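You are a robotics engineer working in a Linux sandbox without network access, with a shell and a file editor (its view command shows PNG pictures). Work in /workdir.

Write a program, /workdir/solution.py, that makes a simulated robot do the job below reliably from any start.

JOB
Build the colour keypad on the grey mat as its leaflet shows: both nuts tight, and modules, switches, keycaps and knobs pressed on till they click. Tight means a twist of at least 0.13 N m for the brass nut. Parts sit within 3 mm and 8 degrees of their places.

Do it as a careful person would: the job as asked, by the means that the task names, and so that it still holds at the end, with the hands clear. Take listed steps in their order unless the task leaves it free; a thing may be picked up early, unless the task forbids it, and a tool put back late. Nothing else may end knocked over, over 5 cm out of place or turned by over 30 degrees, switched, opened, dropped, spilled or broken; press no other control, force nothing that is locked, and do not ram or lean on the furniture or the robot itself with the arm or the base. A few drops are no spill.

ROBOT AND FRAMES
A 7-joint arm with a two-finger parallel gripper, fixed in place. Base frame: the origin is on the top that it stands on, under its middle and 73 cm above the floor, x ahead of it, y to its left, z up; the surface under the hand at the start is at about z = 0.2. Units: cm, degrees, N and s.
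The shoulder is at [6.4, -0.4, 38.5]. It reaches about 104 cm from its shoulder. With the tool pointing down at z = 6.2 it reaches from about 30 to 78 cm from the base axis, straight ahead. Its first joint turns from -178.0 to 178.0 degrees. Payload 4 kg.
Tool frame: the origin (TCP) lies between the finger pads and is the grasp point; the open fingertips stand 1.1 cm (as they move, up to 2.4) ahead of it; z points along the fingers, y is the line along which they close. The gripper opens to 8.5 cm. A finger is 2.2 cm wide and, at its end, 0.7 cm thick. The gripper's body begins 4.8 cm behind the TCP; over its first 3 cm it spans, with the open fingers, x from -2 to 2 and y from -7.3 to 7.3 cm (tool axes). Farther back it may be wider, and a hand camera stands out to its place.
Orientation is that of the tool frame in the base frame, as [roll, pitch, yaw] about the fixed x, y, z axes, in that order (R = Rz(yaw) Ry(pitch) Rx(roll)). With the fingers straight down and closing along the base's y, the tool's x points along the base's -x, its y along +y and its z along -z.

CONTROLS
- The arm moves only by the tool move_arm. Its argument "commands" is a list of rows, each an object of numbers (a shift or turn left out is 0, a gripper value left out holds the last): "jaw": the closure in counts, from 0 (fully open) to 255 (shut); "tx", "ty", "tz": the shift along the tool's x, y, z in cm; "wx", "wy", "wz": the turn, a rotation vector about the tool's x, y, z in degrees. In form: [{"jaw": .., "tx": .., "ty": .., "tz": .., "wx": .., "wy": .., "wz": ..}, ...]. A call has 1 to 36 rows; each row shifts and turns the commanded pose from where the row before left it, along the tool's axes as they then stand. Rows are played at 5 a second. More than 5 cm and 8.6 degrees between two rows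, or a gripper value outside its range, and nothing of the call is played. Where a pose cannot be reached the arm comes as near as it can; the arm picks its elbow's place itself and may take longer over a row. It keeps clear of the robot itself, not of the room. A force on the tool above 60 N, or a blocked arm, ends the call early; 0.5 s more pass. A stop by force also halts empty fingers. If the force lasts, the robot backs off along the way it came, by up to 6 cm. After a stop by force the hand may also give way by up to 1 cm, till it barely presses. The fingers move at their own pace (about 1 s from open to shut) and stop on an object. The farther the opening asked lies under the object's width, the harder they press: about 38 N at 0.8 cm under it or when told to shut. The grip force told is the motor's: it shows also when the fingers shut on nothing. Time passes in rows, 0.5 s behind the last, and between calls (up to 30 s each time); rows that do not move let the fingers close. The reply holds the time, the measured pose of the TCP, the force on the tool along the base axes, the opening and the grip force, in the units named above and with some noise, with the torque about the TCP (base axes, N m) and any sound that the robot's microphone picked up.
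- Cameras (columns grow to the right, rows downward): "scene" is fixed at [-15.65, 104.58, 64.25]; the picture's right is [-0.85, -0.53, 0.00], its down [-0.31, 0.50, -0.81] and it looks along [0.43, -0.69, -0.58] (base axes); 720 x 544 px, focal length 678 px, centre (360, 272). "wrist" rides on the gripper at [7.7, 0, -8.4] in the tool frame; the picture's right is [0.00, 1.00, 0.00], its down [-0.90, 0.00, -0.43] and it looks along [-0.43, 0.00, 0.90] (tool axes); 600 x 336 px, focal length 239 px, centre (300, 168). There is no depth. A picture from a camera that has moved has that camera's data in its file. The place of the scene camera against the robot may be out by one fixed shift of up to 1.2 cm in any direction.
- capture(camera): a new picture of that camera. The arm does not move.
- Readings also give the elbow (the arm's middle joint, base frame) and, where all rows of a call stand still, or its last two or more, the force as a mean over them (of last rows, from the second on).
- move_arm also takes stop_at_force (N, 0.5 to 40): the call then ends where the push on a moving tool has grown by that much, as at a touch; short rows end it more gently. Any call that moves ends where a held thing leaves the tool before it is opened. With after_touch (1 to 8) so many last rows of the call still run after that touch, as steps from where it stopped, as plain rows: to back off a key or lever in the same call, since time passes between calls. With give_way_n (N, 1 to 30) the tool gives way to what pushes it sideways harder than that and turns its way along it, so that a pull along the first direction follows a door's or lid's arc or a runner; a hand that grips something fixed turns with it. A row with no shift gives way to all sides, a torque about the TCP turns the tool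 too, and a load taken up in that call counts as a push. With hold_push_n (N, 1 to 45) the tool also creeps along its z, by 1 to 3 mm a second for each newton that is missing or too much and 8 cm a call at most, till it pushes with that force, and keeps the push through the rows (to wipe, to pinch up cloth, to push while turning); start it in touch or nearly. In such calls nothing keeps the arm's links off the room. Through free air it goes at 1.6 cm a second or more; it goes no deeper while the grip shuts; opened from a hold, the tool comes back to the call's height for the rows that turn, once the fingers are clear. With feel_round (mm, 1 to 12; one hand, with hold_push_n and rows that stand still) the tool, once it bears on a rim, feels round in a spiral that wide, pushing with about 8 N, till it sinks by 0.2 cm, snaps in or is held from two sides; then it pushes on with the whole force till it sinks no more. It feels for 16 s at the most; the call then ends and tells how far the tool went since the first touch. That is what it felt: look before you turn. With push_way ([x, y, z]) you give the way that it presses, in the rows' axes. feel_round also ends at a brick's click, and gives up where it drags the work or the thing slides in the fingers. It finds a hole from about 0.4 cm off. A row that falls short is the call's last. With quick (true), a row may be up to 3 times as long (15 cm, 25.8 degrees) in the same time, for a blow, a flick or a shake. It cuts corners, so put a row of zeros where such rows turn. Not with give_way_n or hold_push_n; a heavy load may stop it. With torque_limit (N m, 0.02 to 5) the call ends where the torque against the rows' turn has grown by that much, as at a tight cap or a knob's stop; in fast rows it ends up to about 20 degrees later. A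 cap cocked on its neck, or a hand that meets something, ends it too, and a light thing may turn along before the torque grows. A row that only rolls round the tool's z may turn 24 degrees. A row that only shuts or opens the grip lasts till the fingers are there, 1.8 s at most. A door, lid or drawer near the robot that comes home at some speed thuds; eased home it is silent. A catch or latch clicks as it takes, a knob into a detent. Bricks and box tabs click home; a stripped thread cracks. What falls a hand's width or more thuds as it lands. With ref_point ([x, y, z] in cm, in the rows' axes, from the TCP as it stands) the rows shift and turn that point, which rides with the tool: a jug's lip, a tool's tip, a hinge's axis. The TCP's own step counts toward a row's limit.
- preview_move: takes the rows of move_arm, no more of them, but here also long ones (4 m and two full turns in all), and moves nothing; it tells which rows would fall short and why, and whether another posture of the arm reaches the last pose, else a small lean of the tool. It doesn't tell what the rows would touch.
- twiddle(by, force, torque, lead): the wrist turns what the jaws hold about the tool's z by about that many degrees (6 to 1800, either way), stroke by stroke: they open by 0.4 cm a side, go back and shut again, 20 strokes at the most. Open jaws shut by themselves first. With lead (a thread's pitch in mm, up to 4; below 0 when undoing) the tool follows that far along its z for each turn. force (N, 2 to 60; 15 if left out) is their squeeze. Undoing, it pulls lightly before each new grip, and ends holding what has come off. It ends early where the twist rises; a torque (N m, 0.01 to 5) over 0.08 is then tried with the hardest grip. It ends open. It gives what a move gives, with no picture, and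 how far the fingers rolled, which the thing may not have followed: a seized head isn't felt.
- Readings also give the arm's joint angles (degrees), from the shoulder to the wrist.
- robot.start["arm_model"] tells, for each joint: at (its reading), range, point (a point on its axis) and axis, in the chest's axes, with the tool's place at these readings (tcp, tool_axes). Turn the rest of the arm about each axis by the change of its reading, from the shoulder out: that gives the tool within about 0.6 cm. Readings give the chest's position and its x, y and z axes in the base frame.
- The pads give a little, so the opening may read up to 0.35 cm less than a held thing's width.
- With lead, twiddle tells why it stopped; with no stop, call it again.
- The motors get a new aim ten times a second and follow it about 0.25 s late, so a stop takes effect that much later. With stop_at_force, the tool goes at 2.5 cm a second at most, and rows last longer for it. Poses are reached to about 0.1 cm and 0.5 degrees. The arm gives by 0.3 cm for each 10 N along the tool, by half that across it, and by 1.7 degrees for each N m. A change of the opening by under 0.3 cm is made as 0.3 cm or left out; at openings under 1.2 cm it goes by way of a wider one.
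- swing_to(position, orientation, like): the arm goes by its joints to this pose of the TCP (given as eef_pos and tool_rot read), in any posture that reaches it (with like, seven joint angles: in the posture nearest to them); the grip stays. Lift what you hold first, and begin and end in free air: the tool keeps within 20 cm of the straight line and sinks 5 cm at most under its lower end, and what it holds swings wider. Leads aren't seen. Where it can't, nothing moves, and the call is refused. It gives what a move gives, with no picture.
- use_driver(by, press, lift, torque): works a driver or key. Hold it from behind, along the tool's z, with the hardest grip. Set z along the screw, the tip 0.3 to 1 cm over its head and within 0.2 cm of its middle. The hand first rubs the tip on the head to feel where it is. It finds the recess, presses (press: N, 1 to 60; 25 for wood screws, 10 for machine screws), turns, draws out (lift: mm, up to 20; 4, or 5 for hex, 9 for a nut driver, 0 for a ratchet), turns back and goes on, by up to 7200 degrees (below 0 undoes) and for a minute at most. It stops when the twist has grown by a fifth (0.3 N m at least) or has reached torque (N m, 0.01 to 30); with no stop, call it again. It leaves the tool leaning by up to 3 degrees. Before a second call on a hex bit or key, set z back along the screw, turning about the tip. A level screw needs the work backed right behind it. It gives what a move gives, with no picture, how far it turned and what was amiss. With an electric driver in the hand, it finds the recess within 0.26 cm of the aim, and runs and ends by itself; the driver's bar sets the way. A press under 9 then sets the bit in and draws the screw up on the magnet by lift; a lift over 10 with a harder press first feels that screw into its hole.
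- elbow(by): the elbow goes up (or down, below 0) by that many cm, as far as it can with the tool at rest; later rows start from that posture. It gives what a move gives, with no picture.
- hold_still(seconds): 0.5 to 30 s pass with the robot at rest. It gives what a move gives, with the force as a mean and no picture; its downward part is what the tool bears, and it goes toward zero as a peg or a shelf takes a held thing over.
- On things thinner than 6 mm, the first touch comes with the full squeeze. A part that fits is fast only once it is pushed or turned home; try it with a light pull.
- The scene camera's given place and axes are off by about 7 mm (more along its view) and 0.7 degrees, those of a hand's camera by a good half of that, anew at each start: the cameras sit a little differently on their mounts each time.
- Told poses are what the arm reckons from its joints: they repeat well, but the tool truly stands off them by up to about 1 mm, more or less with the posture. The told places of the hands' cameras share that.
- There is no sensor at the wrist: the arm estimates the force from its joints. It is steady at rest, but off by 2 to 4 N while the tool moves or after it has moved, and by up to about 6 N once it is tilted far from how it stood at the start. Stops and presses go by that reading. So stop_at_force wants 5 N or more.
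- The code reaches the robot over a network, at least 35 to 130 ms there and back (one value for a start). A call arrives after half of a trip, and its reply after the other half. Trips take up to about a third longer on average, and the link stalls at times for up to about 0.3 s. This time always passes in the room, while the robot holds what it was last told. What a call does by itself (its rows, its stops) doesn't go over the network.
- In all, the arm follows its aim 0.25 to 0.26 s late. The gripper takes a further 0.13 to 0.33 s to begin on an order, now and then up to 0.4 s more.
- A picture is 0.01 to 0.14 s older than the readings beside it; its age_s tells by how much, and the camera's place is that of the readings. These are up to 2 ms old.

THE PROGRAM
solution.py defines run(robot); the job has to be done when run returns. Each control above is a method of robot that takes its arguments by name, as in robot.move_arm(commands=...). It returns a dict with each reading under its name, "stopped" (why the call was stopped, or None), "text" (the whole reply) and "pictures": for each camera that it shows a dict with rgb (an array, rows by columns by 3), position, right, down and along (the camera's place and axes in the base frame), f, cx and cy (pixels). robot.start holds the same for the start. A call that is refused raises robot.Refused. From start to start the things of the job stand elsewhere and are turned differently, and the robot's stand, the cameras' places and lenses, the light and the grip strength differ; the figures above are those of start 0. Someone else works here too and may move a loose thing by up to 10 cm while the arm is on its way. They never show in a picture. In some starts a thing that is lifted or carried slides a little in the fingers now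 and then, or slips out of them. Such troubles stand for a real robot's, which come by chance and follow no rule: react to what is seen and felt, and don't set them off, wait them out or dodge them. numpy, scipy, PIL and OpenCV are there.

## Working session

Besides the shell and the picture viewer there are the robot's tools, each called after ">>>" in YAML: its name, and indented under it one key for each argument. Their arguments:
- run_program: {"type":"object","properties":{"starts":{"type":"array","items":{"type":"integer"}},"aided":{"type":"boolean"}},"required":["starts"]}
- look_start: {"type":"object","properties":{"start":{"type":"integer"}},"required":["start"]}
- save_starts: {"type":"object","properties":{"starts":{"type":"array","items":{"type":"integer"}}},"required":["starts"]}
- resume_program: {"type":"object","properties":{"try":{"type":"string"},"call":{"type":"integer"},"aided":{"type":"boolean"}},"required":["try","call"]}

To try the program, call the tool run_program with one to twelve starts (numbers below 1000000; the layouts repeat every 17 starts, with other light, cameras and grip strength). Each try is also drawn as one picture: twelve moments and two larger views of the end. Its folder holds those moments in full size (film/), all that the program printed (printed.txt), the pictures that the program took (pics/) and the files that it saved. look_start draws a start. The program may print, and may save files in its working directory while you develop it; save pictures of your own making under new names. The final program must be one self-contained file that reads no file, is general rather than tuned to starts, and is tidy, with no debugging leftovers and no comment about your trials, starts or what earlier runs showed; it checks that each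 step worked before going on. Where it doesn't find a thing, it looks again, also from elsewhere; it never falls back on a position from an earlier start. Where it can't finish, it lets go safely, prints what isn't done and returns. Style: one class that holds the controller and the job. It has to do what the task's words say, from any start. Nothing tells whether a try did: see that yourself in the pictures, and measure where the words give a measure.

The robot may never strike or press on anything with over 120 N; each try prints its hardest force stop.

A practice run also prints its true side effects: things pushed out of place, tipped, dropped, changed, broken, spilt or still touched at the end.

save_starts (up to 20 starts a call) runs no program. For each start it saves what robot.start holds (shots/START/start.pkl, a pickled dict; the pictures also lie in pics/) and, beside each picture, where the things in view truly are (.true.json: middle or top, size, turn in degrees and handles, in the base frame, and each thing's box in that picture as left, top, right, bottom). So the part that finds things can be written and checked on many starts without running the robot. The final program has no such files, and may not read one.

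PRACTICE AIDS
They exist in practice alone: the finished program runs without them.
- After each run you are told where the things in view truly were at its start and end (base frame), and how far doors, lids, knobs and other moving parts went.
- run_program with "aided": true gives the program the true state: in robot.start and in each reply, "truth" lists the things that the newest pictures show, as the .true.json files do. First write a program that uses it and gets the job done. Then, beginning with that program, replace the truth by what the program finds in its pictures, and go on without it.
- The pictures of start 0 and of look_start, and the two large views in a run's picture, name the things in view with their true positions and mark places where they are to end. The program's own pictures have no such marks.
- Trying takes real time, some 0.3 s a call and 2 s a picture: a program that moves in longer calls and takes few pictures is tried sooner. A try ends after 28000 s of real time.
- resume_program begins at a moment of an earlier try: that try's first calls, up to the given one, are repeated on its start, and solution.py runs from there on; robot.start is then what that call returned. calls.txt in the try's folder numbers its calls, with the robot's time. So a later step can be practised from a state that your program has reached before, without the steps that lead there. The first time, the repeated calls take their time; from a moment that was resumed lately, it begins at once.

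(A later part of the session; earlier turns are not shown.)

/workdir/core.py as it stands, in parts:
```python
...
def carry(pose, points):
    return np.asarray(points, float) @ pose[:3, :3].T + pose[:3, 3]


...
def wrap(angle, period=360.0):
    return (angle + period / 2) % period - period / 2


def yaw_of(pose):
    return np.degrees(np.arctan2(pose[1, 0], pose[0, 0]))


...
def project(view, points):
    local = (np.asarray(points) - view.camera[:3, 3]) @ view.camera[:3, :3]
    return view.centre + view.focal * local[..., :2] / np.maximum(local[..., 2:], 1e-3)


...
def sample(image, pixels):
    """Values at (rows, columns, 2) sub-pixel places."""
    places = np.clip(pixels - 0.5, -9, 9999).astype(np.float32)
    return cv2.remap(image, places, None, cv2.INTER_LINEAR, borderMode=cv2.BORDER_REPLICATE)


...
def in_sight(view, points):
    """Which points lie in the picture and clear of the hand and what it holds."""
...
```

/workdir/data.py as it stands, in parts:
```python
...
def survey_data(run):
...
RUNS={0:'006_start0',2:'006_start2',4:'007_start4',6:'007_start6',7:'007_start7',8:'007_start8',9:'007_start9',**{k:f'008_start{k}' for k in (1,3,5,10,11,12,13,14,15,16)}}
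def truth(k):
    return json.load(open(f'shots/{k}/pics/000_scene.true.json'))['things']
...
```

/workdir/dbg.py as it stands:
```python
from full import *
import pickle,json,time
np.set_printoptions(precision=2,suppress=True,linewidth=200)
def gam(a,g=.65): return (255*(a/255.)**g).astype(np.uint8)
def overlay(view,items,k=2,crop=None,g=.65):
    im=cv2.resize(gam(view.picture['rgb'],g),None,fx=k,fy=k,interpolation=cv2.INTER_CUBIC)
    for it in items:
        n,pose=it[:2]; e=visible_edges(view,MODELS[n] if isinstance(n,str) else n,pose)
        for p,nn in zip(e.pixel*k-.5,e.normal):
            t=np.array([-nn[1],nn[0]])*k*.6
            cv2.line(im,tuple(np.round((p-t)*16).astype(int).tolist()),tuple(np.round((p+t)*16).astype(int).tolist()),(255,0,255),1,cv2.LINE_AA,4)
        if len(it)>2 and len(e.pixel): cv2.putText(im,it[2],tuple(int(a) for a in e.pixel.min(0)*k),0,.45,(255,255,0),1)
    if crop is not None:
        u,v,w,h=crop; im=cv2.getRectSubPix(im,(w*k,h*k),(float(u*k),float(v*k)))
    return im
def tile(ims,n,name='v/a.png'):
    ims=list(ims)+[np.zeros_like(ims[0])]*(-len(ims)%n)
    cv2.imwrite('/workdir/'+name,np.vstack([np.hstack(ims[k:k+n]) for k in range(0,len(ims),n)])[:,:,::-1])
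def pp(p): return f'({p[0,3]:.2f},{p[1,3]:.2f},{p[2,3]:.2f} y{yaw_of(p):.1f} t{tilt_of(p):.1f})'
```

View /workdir/v/a.png

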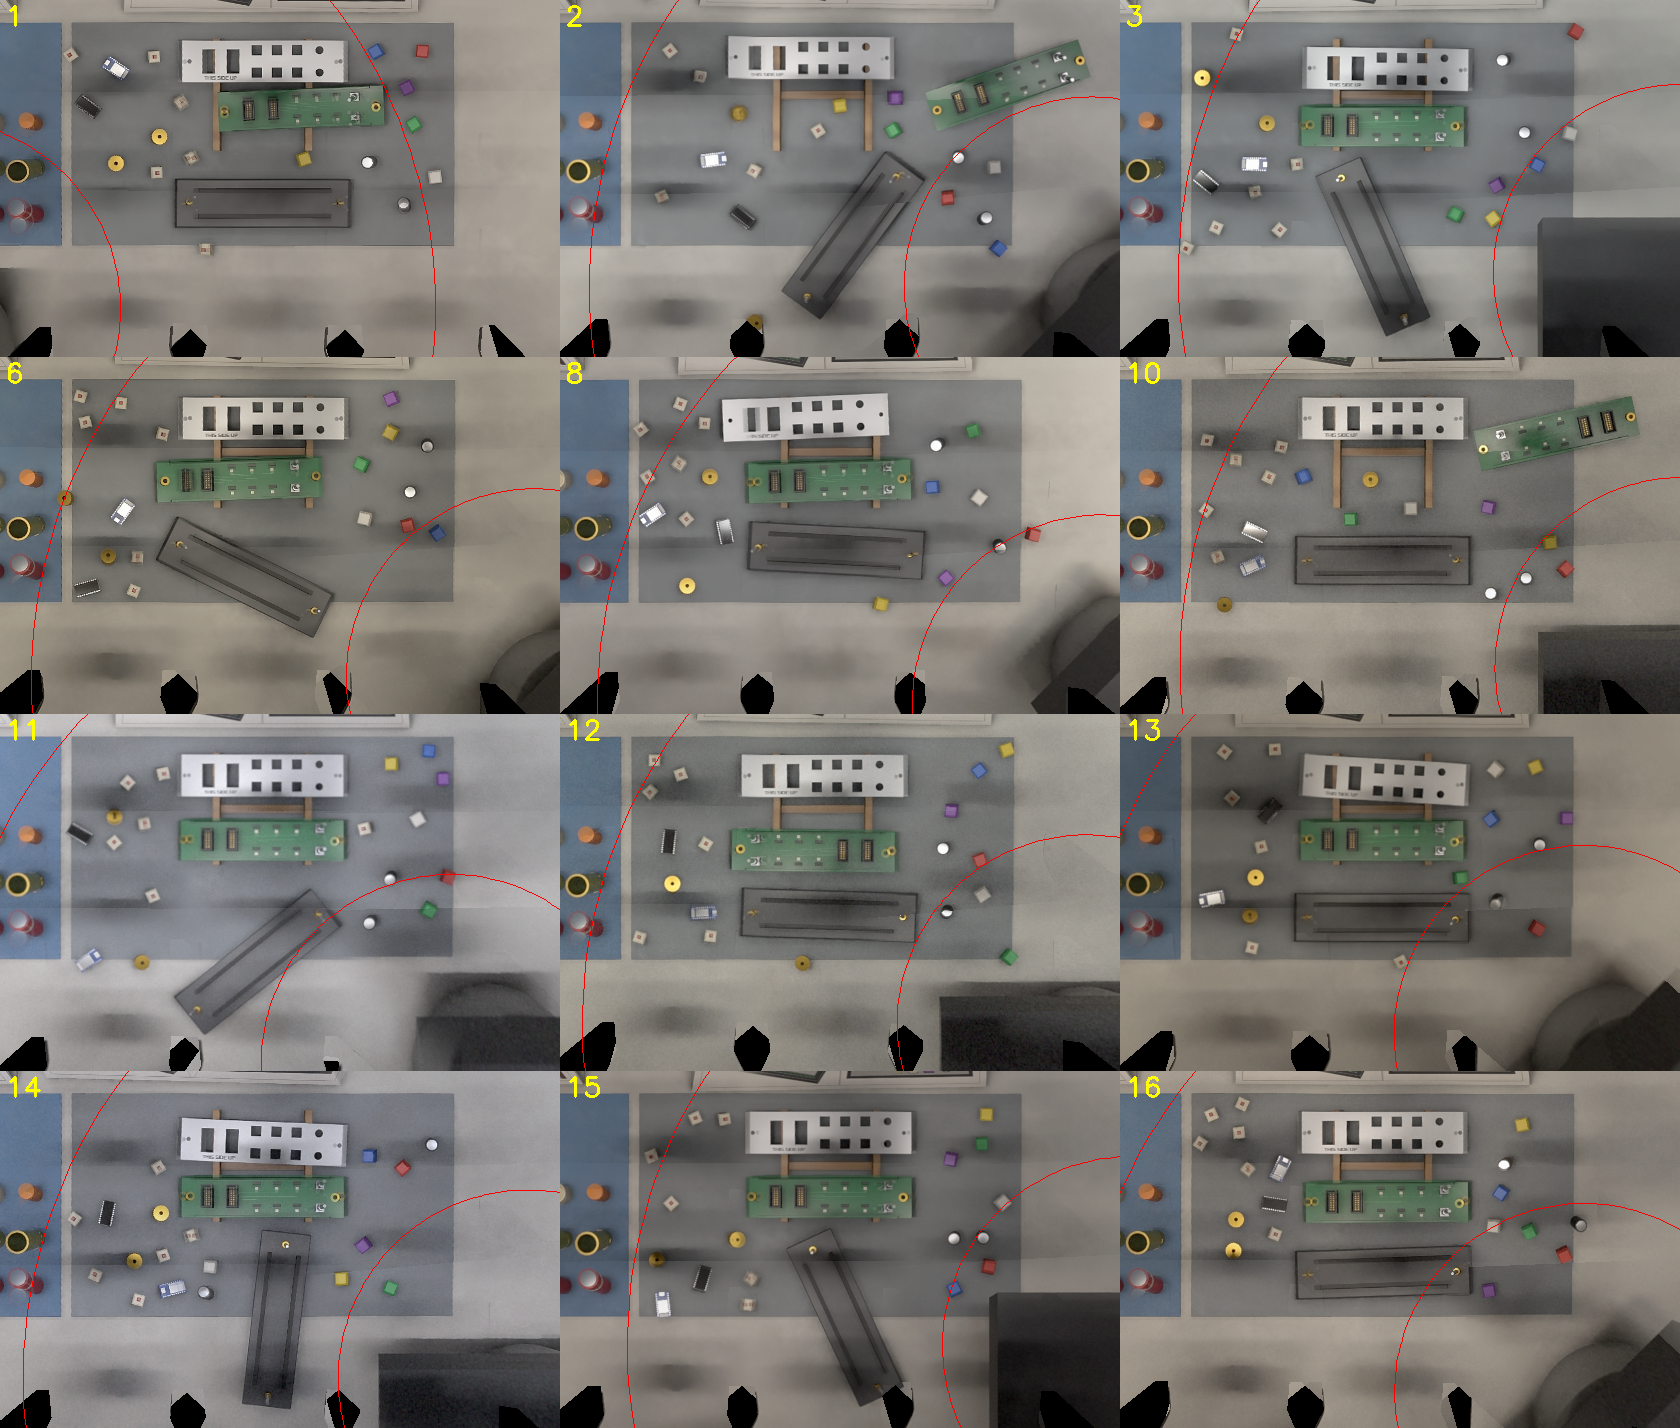

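```bash
cd /workdir; cat > t_leaf.py <<'E'
from data import *
ims=[]
for k in range(17):
    D=survey_data(RUNS[k]); M=D['mat']; tr=truth(k)
    print(k,[(t['name'][:12],round(wrap(t['yaw']-yaw_of(M)))) for t in tr[:3]])
    X,S=np.meshgrid(np.arange(-2,22,1/15),np.arange(10,0,-1/15))
    G=carry(M,np.dstack([X,LEAFLET_FOOT+.2+S*.5,S*.866]))
    best=max(D['V'][:10],key=lambda v:in_sight(v,G[::10,::10].reshape(-1,3)).mean()-norm(v.camera[:3,3]-G[75,180])/500)
    im=gam(sample(best.picture['rgb'],project(best,G))).copy(); cv2.putText(im,str(k),(3,18),0,.7,(255,0,0),2); ims.append(im)
tile(ims,5)
E
python3 t_leaf.py
```

```text
0 [('keypad base', 4), ('keypad board', 0), ('switch plate', 0)]
1 [('keypad base', 0), ('keypad board', 3), ('switch plate', 0)]
2 [('keypad base', -127), ('keypad board', 19), ('switch plate', 0)]
3 [('keypad base', 114), ('keypad board', 0), ('switch plate', -1)]
4 [('keypad base', 0), ('keypad board', -1), ('switch plate', 0)]
5 [('keypad base', 5), ('keypad board', 0), ('switch plate', -2)]
6 [('keypad base', 154), ('keypad board', 2), ('switch plate', 0)]
7 [('keypad base', -1), ('keypad board', 0), ('switch plate', 0)]
8 [('keypad base', -3), ('keypad board', 2), ('switch plate', 2)]
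9 [('keypad base', 2), ('keypad board', 1), ('switch plate', 0)]
10 [('keypad base', 0), ('keypad board', -168), ('switch plate', 0)]
11 [('keypad base', -141), ('keypad board', 0), ('switch plate', 0)]
12 [('keypad base', -2), ('keypad board', 179), ('switch plate', 0)]
13 [('keypad base', 0), ('keypad board', 0), ('switch plate', -3)]
14 [('keypad base', -96), ('keypad board', 0), ('switch plate', -2)]
15 [('keypad base', 115), ('keypad board', 0), ('switch plate', 0)]
16 [('keypad base', 2), ('keypad board', 0), ('switch plate', 0)]
```

View /workdir/v/a.png

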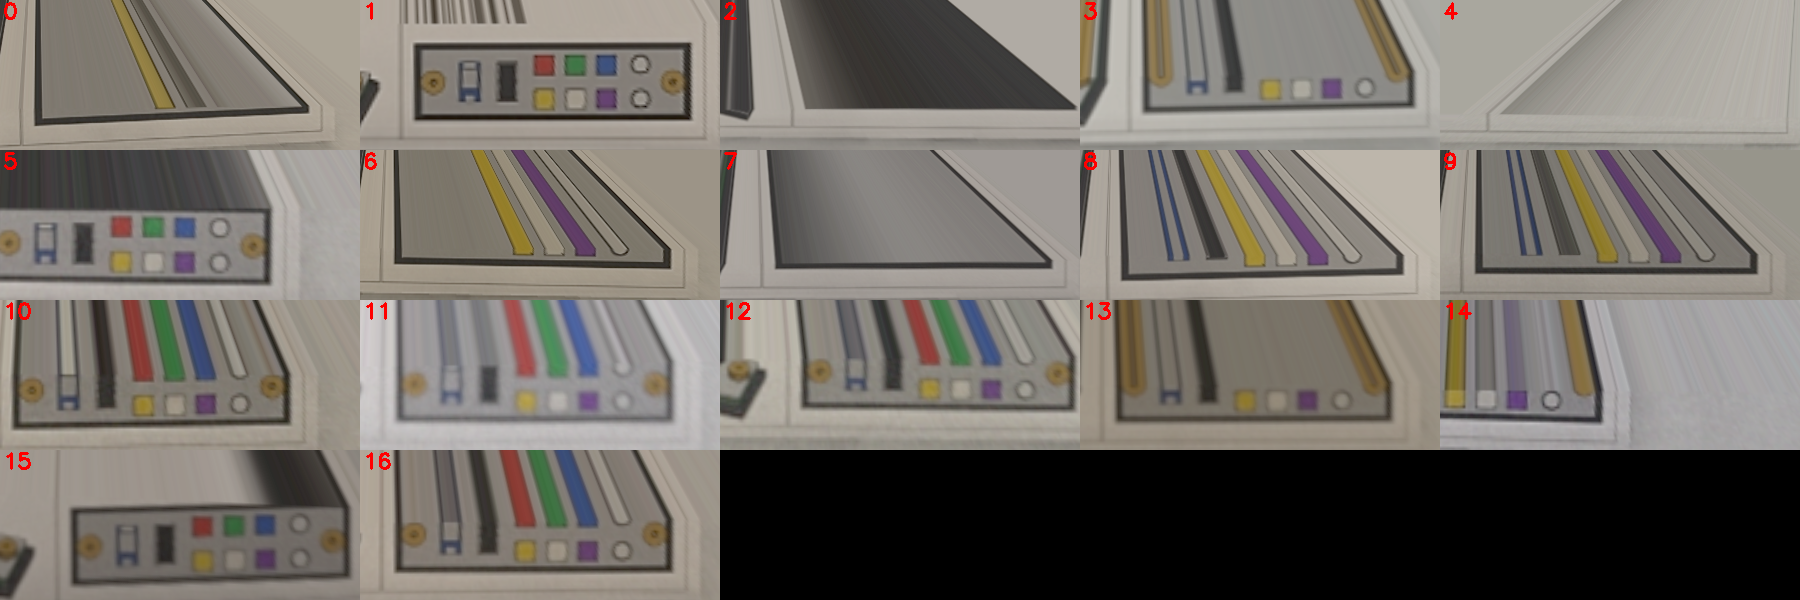

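```bash
cd /workdir && ls && ls src && cat build.sh && wc -l src/*
```

```text
__pycache__
blobs.pkl
build.sh
cal1.py
cal13.npy
cal2.py
cal3.py
clsa.pkl
clsb.pkl
core.py
crops.py
data.py
dbg.py
devlib.py
devrec.py
exp1.py
exp2.py
exp3.py
exp4.py
exp5.py
exp6.py
full.py
labels.pkl
o1
o2
pics
runs
shots
show.py
show_truth.py
solution.py
src
start0
t_base.py
t_base2.py
t_blob.py
t_board.py
t_board2.py
t_cal.py
t_cls.py
t_cls2.py
t_knob.py
t_lay.py
t_leaf.py
t_m.py
t_mat.py
t_mat2.py
t_rack.py
t_radio.py
t_stock.py
t_white.py
v
vis.py
a_geometry.py
b_models.py
c_vision.py
d_parts.py
e_reach.py
f_trouble.py
g_controller.py
h_survey.py
i_hand.py
z_run.py
#!/bin/bash
cd /workdir; cat src/[a-d]_*.py > core.py; cat src/[a-z]_*.py > full.py
   78 src/a_geometry.py
  162 src/b_models.py
  246 src/c_vision.py
   32 src/d_parts.py
  101 src/e_reach.py
    4 src/f_trouble.py
  176 src/g_controller.py
  129 src/h_survey.py
  101 src/i_hand.py
    3 src/z_run.py
 1032 total
```

```bash
cd /workdir && cat src/a_geometry.py src/b_models.py src/c_vision.py
```

```text
"""Builds the colour keypad on the grey mat, in the order of its leaflet.

Units are cm, degrees, N and N m. Poses are 4 x 4 matrices in the base frame unless named otherwise.
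Things are found by fitting small solid models to the edges in the wrist camera's pictures.
"""
from functools import cache
from types import SimpleNamespace

import cv2
import numpy as np
from scipy import fft
from scipy.spatial.transform import Rotation

# ---------------------------------------------------------------------------------------- geometry

UP = np.array([0.0, 0.0, 1.0])
inverse = np.linalg.inv
norm = np.linalg.norm


def shift(x=0.0, y=0.0, z=0.0):
    pose = np.eye(4)
    pose[:3, 3] = x, y, z
    return pose


def turn(x=0.0, y=0.0, z=0.0):
    """The turn by a rotation vector."""
    pose = np.eye(4)
    pose[:3, :3] = Rotation.from_rotvec([x, y, z], degrees=True).as_matrix()
    return pose


def frame(x, y, z, yaw=0.0):
    return shift(x, y, z) @ turn(z=yaw)


def carry(pose, points):
    return np.asarray(points, float) @ pose[:3, :3].T + pose[:3, 3]


def rotation_vector(pose):
    return Rotation.from_matrix(pose[:3, :3]).as_rotvec(degrees=True)


def wrap(angle, period=360.0):
    return (angle + period / 2) % period - period / 2


def yaw_of(pose):
    return np.degrees(np.arctan2(pose[1, 0], pose[0, 0]))


def tilt_of(pose):
    return np.degrees(np.arccos(np.clip(pose[2, 2], -1, 1)))


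def apart(first, second):
    """The level distance between two poses."""
    return norm(first[:2, 3] - second[:2, 3])


def unit(vectors):
    return vectors / np.maximum(norm(vectors, axis=-1, keepdims=True), 1e-9)


def oblong(length, width, z, x=0.0, y=0.0):
    corners = np.array([[-1, -1, 0], [1, -1, 0], [1, 1, 0], [-1, 1, 0]])
    return corners * [length / 2, width / 2, 0] + [x, y, z]


def disc(radius, z, x=0.0, y=0.0):
    count = 16 if radius > 0.4 else 8
    angles = np.arange(count) * 2 * np.pi / count
    radius /= np.cos(np.pi / count) ** 0.67
    return np.c_[x + radius * np.cos(angles), y + radius * np.sin(angles), np.full(count, z)]


# ------------------------------------------------------------------------------------------ models

# The step in (log brightness, red over green, yellow over blue) from the surroundings into each paint.
CONTRAST = {
    "light": (1.0, 0.0, 0.0), "dark": (-1.0, 0.0, 0.0), "black": (-1.0, 0.0, 0.0), "shadow": (-1.0, 0.0, 0.0),
    "red": (0.0, 0.7, 0.3), "green": (0.0, -0.9, 0.2), "blue": (0.0, -0.3, -0.8),
    "yellow": (0.0, 0.2, 0.8), "purple": (0.0, 0.5, -0.8), "white": (1.0, 0.0, 0.0),
    "cream": (0.9, 0.0, 0.8), "brass": (0.0, 0.3, 0.8), "wood": (0.0, 0.8, 0.8),
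    "navy": (-0.25, -0.3, -0.9), "tin": (0.3, 0.3, 0.9), "bare": (0.0, 1.2, -0.3),
}
# The same for upright faces, which lie in the shade.
SIDE_CONTRAST = {**CONTRAST, "white": (-1.0, 0.0, 0.0)}
SHADED = ("red", "green", "blue", "yellow", "purple", "white", "cream", "brass")


def solid(paint, *levels):
    """A convex solid through the given outlines, from the bottom up; one outline makes a flat mark."""
    sides = [unit(np.cross(np.roll(low, -1, 0) - low, high - low)) for low, high in zip(levels, levels[1:])]
    bands = [np.tile(-UP, (len(levels[0]), 1)), *sides, np.tile(UP, (len(levels[0]), 1))]
    edges = [(ring, np.roll(ring, -1, 0), below, above) for ring, below, above in zip(levels, bands, bands[1:])]
    edges += [(low, high, side, np.roll(side, 1, 0)) for low, high, side in zip(levels, levels[1:], sides)]
    normals = np.vstack([-UP, UP, *sides])
    anchors = np.vstack([levels[0][0], levels[-1][0], *levels[:-1]])
    return SimpleNamespace(paint=paint, corners=np.vstack(levels), flat=not sides,
                           edges=[np.vstack(column) for column in zip(*edges)],
                           planes=np.c_[normals, -np.sum(normals * anchors, 1)])


def block(paint, length, width, bottom, top, x=0.0, y=0.0):
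    return solid(paint, oblong(length, width, bottom, x, y), oblong(length, width, top, x, y))


def drum(paint, radius, bottom, top, x=0.0, y=0.0):
    return solid(paint, disc(radius, bottom, x, y), disc(radius, top, x, y))


def model(solids, spacing, glinting=None):
    """Sample points along the edges of some solids, with the two faces that meet at each.

    A solid without paint only hides others. glinting is a second model, for a part that looks different where it
    mirrors the light.
    """
    rows = []
    for index, body in enumerate(solids):
        for start, end, first, second in zip(*body.edges) if body.paint else []:
            length = norm(end - start)
            count = max(1, int(length / spacing))
            for share in (np.arange(count) + 0.5) / count:
                rows.append([*(start + share * (end - start)), *unit(end - start), *first, *second,
                             *body.corners.mean(0), *CONTRAST[body.paint], index, min(1, length / spacing)])
    table = np.array(rows)
    paints = np.array([body.paint or "" for body in solids])[table[:, 18].astype(int)]
    corners = np.vstack([body.corners for body in solids])
    return SimpleNamespace(solids=solids, point=table[:, 0:3], tangent=table[:, 3:6], first=table[:, 6:9],
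                           second=table[:, 9:12], inside=table[:, 12:15], contrast=table[:, 15:18],
                           side_contrast=np.array([SIDE_CONTRAST[paint] for paint in paints]),
                           weight=table[:, 19], shaded=np.isin(paints, SHADED), paint=paints,
                           corners=corners, low=corners.min(0), high=corners.max(0), glinting=glinting)


# The keypad's frame: x runs from the modules to the knobs, y to the back row of keys, z = 0 under the base.
STUDS = (-10.8, 10.8)
SOCKETS = {"radio": -7.5, "screen": -4.1}
KEYS = {"red": (-0.8, 1.55), "green": (2.0, 1.55), "blue": (4.8, 1.55),
        "yellow": (-0.8, -1.55), "white": (2.0, -1.55), "purple": (4.8, -1.55)}
SHAFTS = ((7.9, 1.55), (7.9, -1.55))
MAT_TOP, RACK_TOP = 0.2, 1.2

PIN_ROWS = [solid("light", oblong(0.22, 3.25, 0.93, x)) for x in (-0.8, 0.8)]
PLUG = block("shadow", 1.15, 2.75, 0, 0.7)
GLASS = block("black", 1.42, 3.4, 0.92, 1.3)


def radio_fittings(paint):
    """The radio's shield, its socket at the front and its aerial at the back."""
    return [block(paint, 1.25, 1.7, 0.92, 1.2, 0, 0.28), block(paint, 0.72, 0.56, 0.92, 1.24, 0, -1.47),
            solid(paint, oblong(1.22, 0.42, 0.93, 0, 1.49))]


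MODELS = {
    "mat": model([solid("dark", oblong(56, 32, 0))], 1.0),
    "rack": model([block("wood", 1.0, 16.0, 0, 1.0, x) for x in (-6.5, 6.5)] + [block("wood", 12, 1.0, 0, 0.6)], 0.5),
    "base": model([block("dark", 24.95, 6.95, 0.35, 1.0), solid("light", oblong(24.7, 6.7, 1.0))]
                  + [block("dark", 19, 0.6, 1.0, 1.6, 0, y) for y in (-2, 2)]
                  + [solid("brass", disc(0.55, 1.45, x)) for x in STUDS]
                  + [solid("light", disc(0.2, 3.3, x)) for x in STUDS], 0.4),
    "board": model([solid("green", oblong(23.56, 5.8, 0.2))]
                   + [block(None, 20, 0.35, 0, 0.6, 0, y) for y in (-2.8, 2.8)]
                   + [solid("brass", disc(0.63, 0.6, x)) for x in STUDS]
                   + [solid("dark", disc(0.3, 0.6, x)) for x in STUDS]
                   + [block("bare", 1.55, 3.14, 0.2, 1.05, x) for x in SOCKETS.values()]
                   + [block("bare", 1.2, 1.2, 0.2, 0.62, *at) for at in SHAFTS]
                   + [solid("light", oblong(0.44, 0.4, 0.28, x, y - 0.38)) for x, y in KEYS.values()]
                   + [solid("bare", oblong(1.1, 0.44, 0.28, x, y + 0.32)) for x, y in KEYS.values()], 0.35),
    "plate": model([solid("light", oblong(23.6, 5.79, 0.3))]
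                   + [solid("dark", disc(0.3, 0.3, x)) for x in STUDS]
                   + [solid("dark", oblong(1.74, 3.32, 0.3, x)) for x in SOCKETS.values()]
                   + [solid("dark", oblong(1.4, 1.4, 0.3, *at)) for at in KEYS.values()]
                   + [solid("dark", disc(0.55, 0.3, *at)) for at in SHAFTS], 0.35),
    "nut": model([drum("brass", 1.04, 0, 1.4), solid("dark", disc(0.25, 1.4))], 0.2),
    "radio": model([block("navy", 1.9, 3.6, 0.7, 0.92), *radio_fittings("tin"), PLUG], 0.2,
                   glinting=model([*PIN_ROWS, *radio_fittings("light")], 0.2)),
    "screen": model([block("black", 1.9, 3.6, 0.7, 0.92), GLASS, PLUG], 0.2, glinting=model([*PIN_ROWS, GLASS], 0.2)),
    "switch": model([solid("cream", oblong(1.55, 1.55, 0.5), oblong(1.55, 1.55, 1.2), oblong(1.27, 1.27, 1.33)),
                     block("red", 0.45, 0.45, 1.33, 1.65), block("shadow", 1.3, 1.3, 0, 0.5)], 0.15),
    "knob": model([drum("black", 0.88, 0, 1.62), solid("light", disc(0.72, 1.62))], 0.2),
    **{colour: model([solid(colour, oblong(1.79, 1.79, 0), oblong(1.79, 1.79, 0.8), oblong(1.4, 1.4, 1.2))], 0.2)
       for colour in KEYS},
}
OUTLINES = {**MODELS, "base": model([solid("dark", oblong(24.95, 6.95, 1.0))] + MODELS["base"].solids[2:6], 0.4)}


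def part(count, period, width, grip, bulk, hue=None, chance=0.45):
    """What the job needs to know of a kind of part.

    period is the turn after which it looks the same, width its size between the fingers, grip the height of the
    fingertips over its bottom, bulk the room it takes, hue its colour, and chance the likeness that other things reach.
    """
    return SimpleNamespace(count=count, period=period, width=width, grip=grip, bulk=bulk, hue=hue, chance=chance,
                           boxes=[(body.corners.min(0), body.corners.max(0)) for body in bulk])


def lump(length, width, height, x=0.0):
    return [block("dark", length, width, 0, height, x)]


CAP_HUES = {"red": (0.93, 0.52), "green": (-0.67, 0.22), "blue": (-0.22, -0.71),
            "yellow": (0.18, 0.8), "white": (0.03, 0.05), "purple": (0.4, -0.35)}
PARTS = {
    "rack": part(1, 180, None, None, MODELS["rack"].solids, chance=0.08),
    "base": part(1, 180, 7.0, 0.2, lump(25, 7, 1.6) + [lump(1, 1, 3.3, x)[0] for x in STUDS], chance=0.33),
    "board": part(1, 360, 5.8, 0.05, lump(23.6, 5.8, 0.6) + lump(5, 3.2, 1.05, -5.8) + lump(0.6, 3.7, 2.3, 7.9),
                  chance=0.35),
    "plate": part(1, 360, 5.8, -0.6, lump(23.6, 5.8, 0.3), chance=0.4),
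    "keypad": part(1, 360, 7.0, 0.2, lump(25, 7, 2.5) + lump(23.7, 5, 4.6)),
    "nut": part(2, 15, 2.1, 0.35, lump(1.9, 1.9, 1.4), (0.3, 0.7)),
    "radio": part(1, 360, 3.6, 0.55, lump(1.9, 3.6, 1.3), (-0.08, -0.28), 0.34),
    "screen": part(1, 180, 3.6, 0.55, lump(1.9, 3.6, 1.3), (0.03, 0.03), 0.48),
    "switch": part(6, 90, 1.55, 0.65, lump(1.55, 1.55, 1.65), (0.2, 0.2), 0.38),
    "knob": part(2, 15, 1.76, 0.45, lump(1.6, 1.6, 1.62), (0.02, 0.02)),
    **{colour: part(1, 90, 1.8, 0.15, lump(1.8, 1.8, 1.2), hue) for colour, hue in CAP_HUES.items()},
}
SMALL = [kind for kind, entry in PARTS.items() if entry.hue]


def fingertip(opening):
    """How far the fingertips stand ahead of the TCP; they swing on an arc."""
    return 1.1 + 5.715 * (np.sqrt(1 - (opening / 11.43 - 0.094) ** 2) - 0.759)


def finger_solids(opening):
    """What the gripper hides from the wrist camera, in the tool frame."""
    tip, solids = fingertip(opening), [block("black", 4.4, 15, -9, -4.0)]
    for side in (-1, 1):
        inner = side * opening / 2
        solids += [solid("black", oblong(2.3, 1.7, tip - 3.8, 0, inner + side * 0.8),
                         oblong(2.3, 0.85, tip, 0, inner + side * 0.38)),
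                   solid("black", oblong(4, 7, -5, 0, inner + side * 3.5),
                         oblong(2.6, 3, tip - 3.8, 0, inner + side * 1.5))]
    return solids


# ------------------------------------------------------------------------------------------ vision


def told_camera(picture):
    pose = shift(*picture["position"])
    axes = np.column_stack([picture["right"], picture["down"], picture["along"]])
    pose[:3, :3] = Rotation.from_matrix(axes).as_matrix()
    return pose


def neutral_colour(rgb):
    """The colour of the dull surfaces that fill most of a picture."""
    pixels = cv2.blur(rgb.astype(np.float32), (5, 5))[::4, ::4].reshape(-1, 3)
    brightness = pixels.mean(1)
    return np.median(pixels[brightness > 0.6 * np.median(brightness)], axis=0)


def make_view(picture, camera, neutral):
    """A picture as (log brightness, red over green, yellow over blue), with the neutral colour at zero."""
    rgb = cv2.GaussianBlur(picture["rgb"].astype(np.float32), (0, 0), 0.6) / np.float32(neutral)
    red, green, blue = rgb.transpose(2, 0, 1)
    level = rgb.mean(2)
    image = np.dstack([np.log((level + 0.3) / 1.3), (red - green) / (level + 0.25),
                       ((red + green) / 2 - blue) / (level + 0.25)]).astype(np.float32)
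    return SimpleNamespace(picture=picture, image=image, slope=np.dstack(np.gradient(image, axis=(1, 0))),
                           camera=camera, focal=picture["f"], centre=np.array([picture["cx"], picture["cy"]]),
                           size=np.array(image.shape[1::-1]), blockers=[])


def project(view, points):
    local = (np.asarray(points) - view.camera[:3, 3]) @ view.camera[:3, :3]
    return view.centre + view.focal * local[..., :2] / np.maximum(local[..., 2:], 1e-3)


def unproject(view, pixel, z):
    ray = view.camera[:3, :3] @ np.append((np.asarray(pixel) - view.centre) / view.focal, 1.0)
    return view.camera[:3, 3] + ray * (z - view.camera[2, 3]) / min(ray[2], -1e-3)


def sample(image, pixels):
    """Values at (rows, columns, 2) sub-pixel places."""
    places = np.clip(pixels - 0.5, -9, 9999).astype(np.float32)
    return cv2.remap(image, places, None, cv2.INTER_LINEAR, borderMode=cv2.BORDER_REPLICATE)


def hidden(points, eye, solids):
    """Which points have one of the solids between them and the eye, all in the same frame."""
    result = np.zeros(len(points), bool)
    for body in solids:
        if not body.flat:
            height = points @ body.planes[:, :3].T + body.planes[:, 3] + 0.02
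            slope = (eye - points) @ body.planes[:, :3].T
            crossing = -height / np.where(np.abs(slope) < 1e-9, 1e-9, slope)
            enter = np.where(slope < 0, crossing, 0).max(1)
            result |= np.maximum(enter, 0) < np.where(slope >= 0, crossing, 1).min(1).clip(max=1)
    return result


def in_sight(view, points):
    """Which points lie in the picture and clear of the hand and what it holds."""
    pixels = project(view, points)
    seen = np.all((pixels > 3) & (pixels < view.size - 3), axis=1)
    for pose, solids in view.blockers:
        back = inverse(pose)
        seen[seen] = ~hidden(carry(back, points[seen]), carry(back, view.camera[:3, 3]), solids)
    return seen


def visible_edges(view, shape, pose):
    """The edge points of a model that a view should show: outlines, and creases under lit faces."""
    eye = carry(inverse(pose), view.camera[:3, 3])
    ray = eye - shape.point
    first, second = np.sum(shape.first * ray, 1) > 0, np.sum(shape.second * ray, 1) > 0
    lighter = (shape.first - shape.second) @ pose[2, :3]
    crease = first & second & shape.shaded & (np.abs(lighter) > 0.3)
    face = np.where(first[:, None], shape.first, shape.second)
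    steep = (face @ pose[2, :3] < 0.3) & (np.sum(face * unit(ray), 1) > 0.2)
    contrast = np.where(steep[:, None], shape.side_contrast, shape.contrast)
    chosen = np.flatnonzero((first != second) | crease)
    chosen = chosen[~hidden(shape.point[chosen], eye, shape.solids)]
    chosen = chosen[in_sight(view, carry(pose, shape.point[chosen]))]
    crease, point = crease[chosen, None], shape.point[chosen]
    outward = np.where(crease, (shape.second - shape.first)[chosen] * np.sign(lighter[chosen, None]),
                       point - shape.inside[chosen])
    across = np.cross(ray[chosen], shape.tangent[chosen])
    across = (across * np.sign(np.sum(across * outward, 1, keepdims=True))) @ pose[:3, :3].T
    in_picture = across @ view.camera[:3, :2]
    point = carry(pose, point)
    depth = (point - view.camera[:3, 3]) @ view.camera[:3, 2:3]
    scale = view.focal / depth / np.maximum(norm(in_picture, axis=1, keepdims=True), 1e-9)
    return SimpleNamespace(point=point, pixel=project(view, point), normal=unit(in_picture), gain=across * scale,
                           contrast=np.where(crease, [1.0, 0.0, 0.0], contrast[chosen]), paint=shape.paint[chosen],
                           weight=shape.weight[chosen] * np.where(crease[:, 0], 0.5, 1.0))


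def measure_edges(view, edges, reach):
    """For each edge point: how many pixels outward the nearest fitting step lies, and how clear it is."""
    steps = np.arange(-reach - 1.5, reach + 1.6, 0.5)
    profile = sample(view.image, edges.pixel[:, None] + edges.normal[:, None] * steps[:, None])
    profile = np.einsum("nsc,nc->ns", profile, edges.contrast)
    drop, steps = profile[:, :-2] - profile[:, 2:], steps[1:-1]
    before, middle, after = drop[:, :-2], drop[:, 1:-1], drop[:, 2:]
    merit = np.sqrt(middle.clip(0)) * ((middle >= before) & (middle > after))
    merit *= np.exp(-0.5 * (steps[1:-1] / (0.8 * reach)) ** 2)
    best = np.arange(len(drop)), merit.argmax(1)
    bend = np.minimum(before[best] - 2 * middle[best] + after[best], -1e-6)
    offset = steps[1:-1][best[1]] + np.clip(0.25 * (before[best] - after[best]) / bend, -0.5, 0.5)
    strength = middle[best].clip(0) * (merit[best] > 0)
    return offset, strength ** 2 / (strength ** 2 + 0.03 ** 2)


def best_shift(view, edges, reach):
    """The whole-pixel shift that lays a model's edges best on the picture's, and how well they lie then."""
    steps = np.arange(-reach, reach + 1)
    columns = np.clip(edges.pixel[:, :1].astype(int) + steps, 0, view.size[0] - 1)
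    rows = np.clip(edges.pixel[:, 1:].astype(int) + steps, 0, view.size[1] - 1)
    wanted = -(edges.normal[:, :, None] * edges.contrast[:, None]).reshape(-1, 6, 1).astype(np.float32)
    drop = (view.slope[rows[:, :, None], columns[:, None]].reshape(len(rows), -1, 6) @ wanted)[..., 0]
    scores = edges.weight @ (drop / (np.abs(drop) + 0.04)) / edges.weight.sum()
    row, column = divmod(scores.argmax(), len(steps))
    return np.array([steps[column], steps[row]]), scores.max()


def looks_of(view, shape, pose):
    """The visible edges of each look that a model has."""
    looks = [visible_edges(view, look, pose) for look in (shape, shape.glinting) if look]
    return [edges for edges in looks if len(edges.point) >= 6]


def likeness(view, shape, pose):
    """How well a view agrees with a model at a pose, from -1 to 1; the paint that agrees least counts extra."""
    best = 0.0
    for edges in looks_of(view, shape, pose):
        sides = sample(view.image, edges.pixel[:, None] + edges.normal[:, None] * [[-1], [1]])
        drop = np.sum((sides[:, 0] - sides[:, 1]) * edges.contrast, axis=1)
        agreement, weight = drop / (np.abs(drop) + 0.08), edges.weight / edges.weight.sum()
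        paints = [weight * (edges.paint == paint) for paint in set(edges.paint) - {"shadow"}]
        least = min((share @ agreement / share.sum() for share in paints if share.sum() > 0.06), default=0.0)
        best = max(best, 0.6 * weight @ agreement + 0.4 * least)
    return best


def edge_equations(view, shape, pose, reach):
    """Offsets of a model's edges in a view, with robust weights and the share that is borne out."""
    looks = looks_of(view, shape, pose)
    if not looks:
        return None
    edges = looks[0] if len(looks) == 1 else max(looks, key=lambda look: best_shift(view, look, 1)[1])
    edges.offset, clarity = measure_edges(view, edges, reach)
    edges.trust = edges.weight * clarity / (1 + (edges.offset / (0.35 * reach)) ** 2)
    edges.borne = np.sum(edges.weight * clarity * np.exp(-0.5 * (edges.offset / 0.8) ** 2))
    return edges


def motion_rows(edges, pivot):
    """The pixels by which each edge point moves per cm and per degree about a pivot."""
    return np.c_[edges.gain, np.radians(np.cross(edges.point - pivot, edges.gain))]


def nudged(pose, step):
    """A pose moved by a shift and a turn about its own origin, both along the base axes."""
    return shift(*(pose[:3, 3] + step[:3])) @ turn(*step[3:]) @ shift(*-pose[:3, 3]) @ pose


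LYING = (9, 9, 1e-3, 1e-3, 1e-3, 90)
FREE = (9, 9, 0.3, 20, 20, 90)


def refine(views, shape, pose, doubt=LYING, reaches=(4, 3, 2, 2, 1.5, 1.5), axes=np.eye(3)):
    """Fits a model's pose to the views. doubt is how far the shifts and turns along axes may be out."""
    basis = np.kron(np.eye(2), axes) * doubt
    total, support, extent = np.zeros(6), 0.0, 0.0
    for reach in reaches:
        found = [edges for view in views if (edges := edge_equations(view, shape, pose, reach))]
        if not found:
            return SimpleNamespace(pose=pose, support=0.0, extent=0.0)
        rows = np.vstack([motion_rows(edges, pose[:3, 3]) for edges in found]) @ basis
        weighted = rows.T * np.concatenate([edges.trust for edges in found])
        step = np.linalg.solve(weighted @ rows + np.eye(6),
                               weighted @ np.concatenate([edges.offset for edges in found]) - total)
        pose, total = nudged(pose, basis @ step), total + step
        extent = sum(edges.weight.sum() for edges in found)
        support = sum(edges.borne for edges in found) / extent
    return SimpleNamespace(pose=pose, support=support, extent=extent)


def scan(views, shape, z, middle, within, scale, yaws, dull_inside=False):
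    """Searches the table round a point for a large flat thing; gives its likeliest pose and the score."""
    count = fft.next_fast_len(int(2 * (within + shape.high[0] + 3) * scale))
    line = (np.arange(count) - count // 2) / scale
    grid = np.dstack([*np.meshgrid(line + middle[0], line + middle[1]), np.full((count, count), z + shape.point[0, 2])])
    kinds, kind_of = np.unique(shape.contrast, axis=0, return_inverse=True)
    slopes, colour, cover = np.zeros((len(kinds), count, count), complex), np.zeros((count, count)), 0
    for view in views:
        seen = cv2.erode(in_sight(view, grid.reshape(-1, 3)).reshape(count, count).astype(np.uint8), np.ones((5, 5)))
        pixels_per_cell = view.focal / norm(view.camera[:3, 3] - [*middle, z]) / scale
        image = sample(cv2.GaussianBlur(view.image, (0, 0), max(0.5, 0.6 * pixels_per_cell)), project(view, grid))
        down, right = np.gradient(np.moveaxis(image @ kinds.T, 2, 0), axis=(1, 2))
        slopes += seen * (right + 1j * down) / (np.hypot(right, down) + 0.03)
        colour += seen * np.minimum(norm(image[..., 1:], axis=2) / 0.3, 1)
        cover = cover + seen
    spectra, colour = fft.fft2(slopes / np.maximum(cover, 1)), colour / np.maximum(cover, 1)
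    colour_spectrum = fft.fft2(colour)
    barred = (norm(grid[..., :2], axis=2) < shape.high[1] + 12) | (np.hypot(*np.meshgrid(line, line)) > within)
    level = np.abs(shape.tangent[:, 2]) < 0.1
    weight = shape.weight * level / np.sum(shape.weight * level)
    normal = shape.tangent[:, 1] - 1j * shape.tangent[:, 0]
    best = (-np.inf, None)
    for yaw in yaws:
        cells = np.round(carry(turn(z=yaw), shape.point)[:, :2] * scale).astype(int)
        stamp = np.zeros(spectra.shape, complex)
        np.add.at(stamp, (kind_of, cells[:, 1], cells[:, 0]), -normal * weight * np.exp(1j * np.radians(yaw)))
        product = np.sum(spectra * np.conj(fft.fft2(stamp)), axis=0)
        if dull_inside:
            area = cv2.fillConvexPoly(np.zeros((count, count)), cv2.convexHull(cells + count // 2), 1.0)
            product -= colour_spectrum * np.conj(fft.fft2(fft.ifftshift(area))) / area.sum()
        scores = fft.ifft2(product).real - 9 * barred
        row, column = np.unravel_index(scores.argmax(), scores.shape)
        if scores[row, column] > best[0]:
            best = (scores[row, column], frame(*grid[row, column, :2], z, yaw))
    return SimpleNamespace(score=best[0], pose=best[1])


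def calibrate(views, mount, plate, height_doubt):
    """Fits the wrist camera's place on the tool, and the plate's pose, to views of the plate."""
    doubt = np.array([1, 1, 1, 0.6, 0.6, 0.6, 9, 9, height_doubt, 1e-3, 1e-3, 3])
    total = np.zeros(12)
    for reach in (20, 8, 4, 3, 2, 2, 1.5, 1.5):
        normal, demand, supports = np.eye(12), -total, []
        for view in views:
            view.camera = view.tool @ mount
            edges = edge_equations(view, MODELS["plate"], plate, reach)
            supports.append(edges.borne / edges.weight.sum() if edges else 0.0)
            if edges:
                if reach > 4:
                    edges.offset, edges.trust = edges.normal @ best_shift(view, edges, reach)[0], edges.weight / 50
                of_camera = -motion_rows(edges, view.camera[:3, 3]) @ np.kron(np.eye(2), view.tool[:3, :3])
                rows = np.c_[of_camera, motion_rows(edges, plate[:3, 3])] * doubt
                normal += (rows.T * edges.trust) @ rows
                demand = demand + (rows.T * edges.trust) @ edges.offset
        step = np.linalg.solve(normal, demand)
        total += step
        mount, plate = nudged(mount, (step * doubt)[:6]), nudged(plate, (step * doubt)[6:])
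    return SimpleNamespace(mount=mount, plate=plate, support=min(supports))
```

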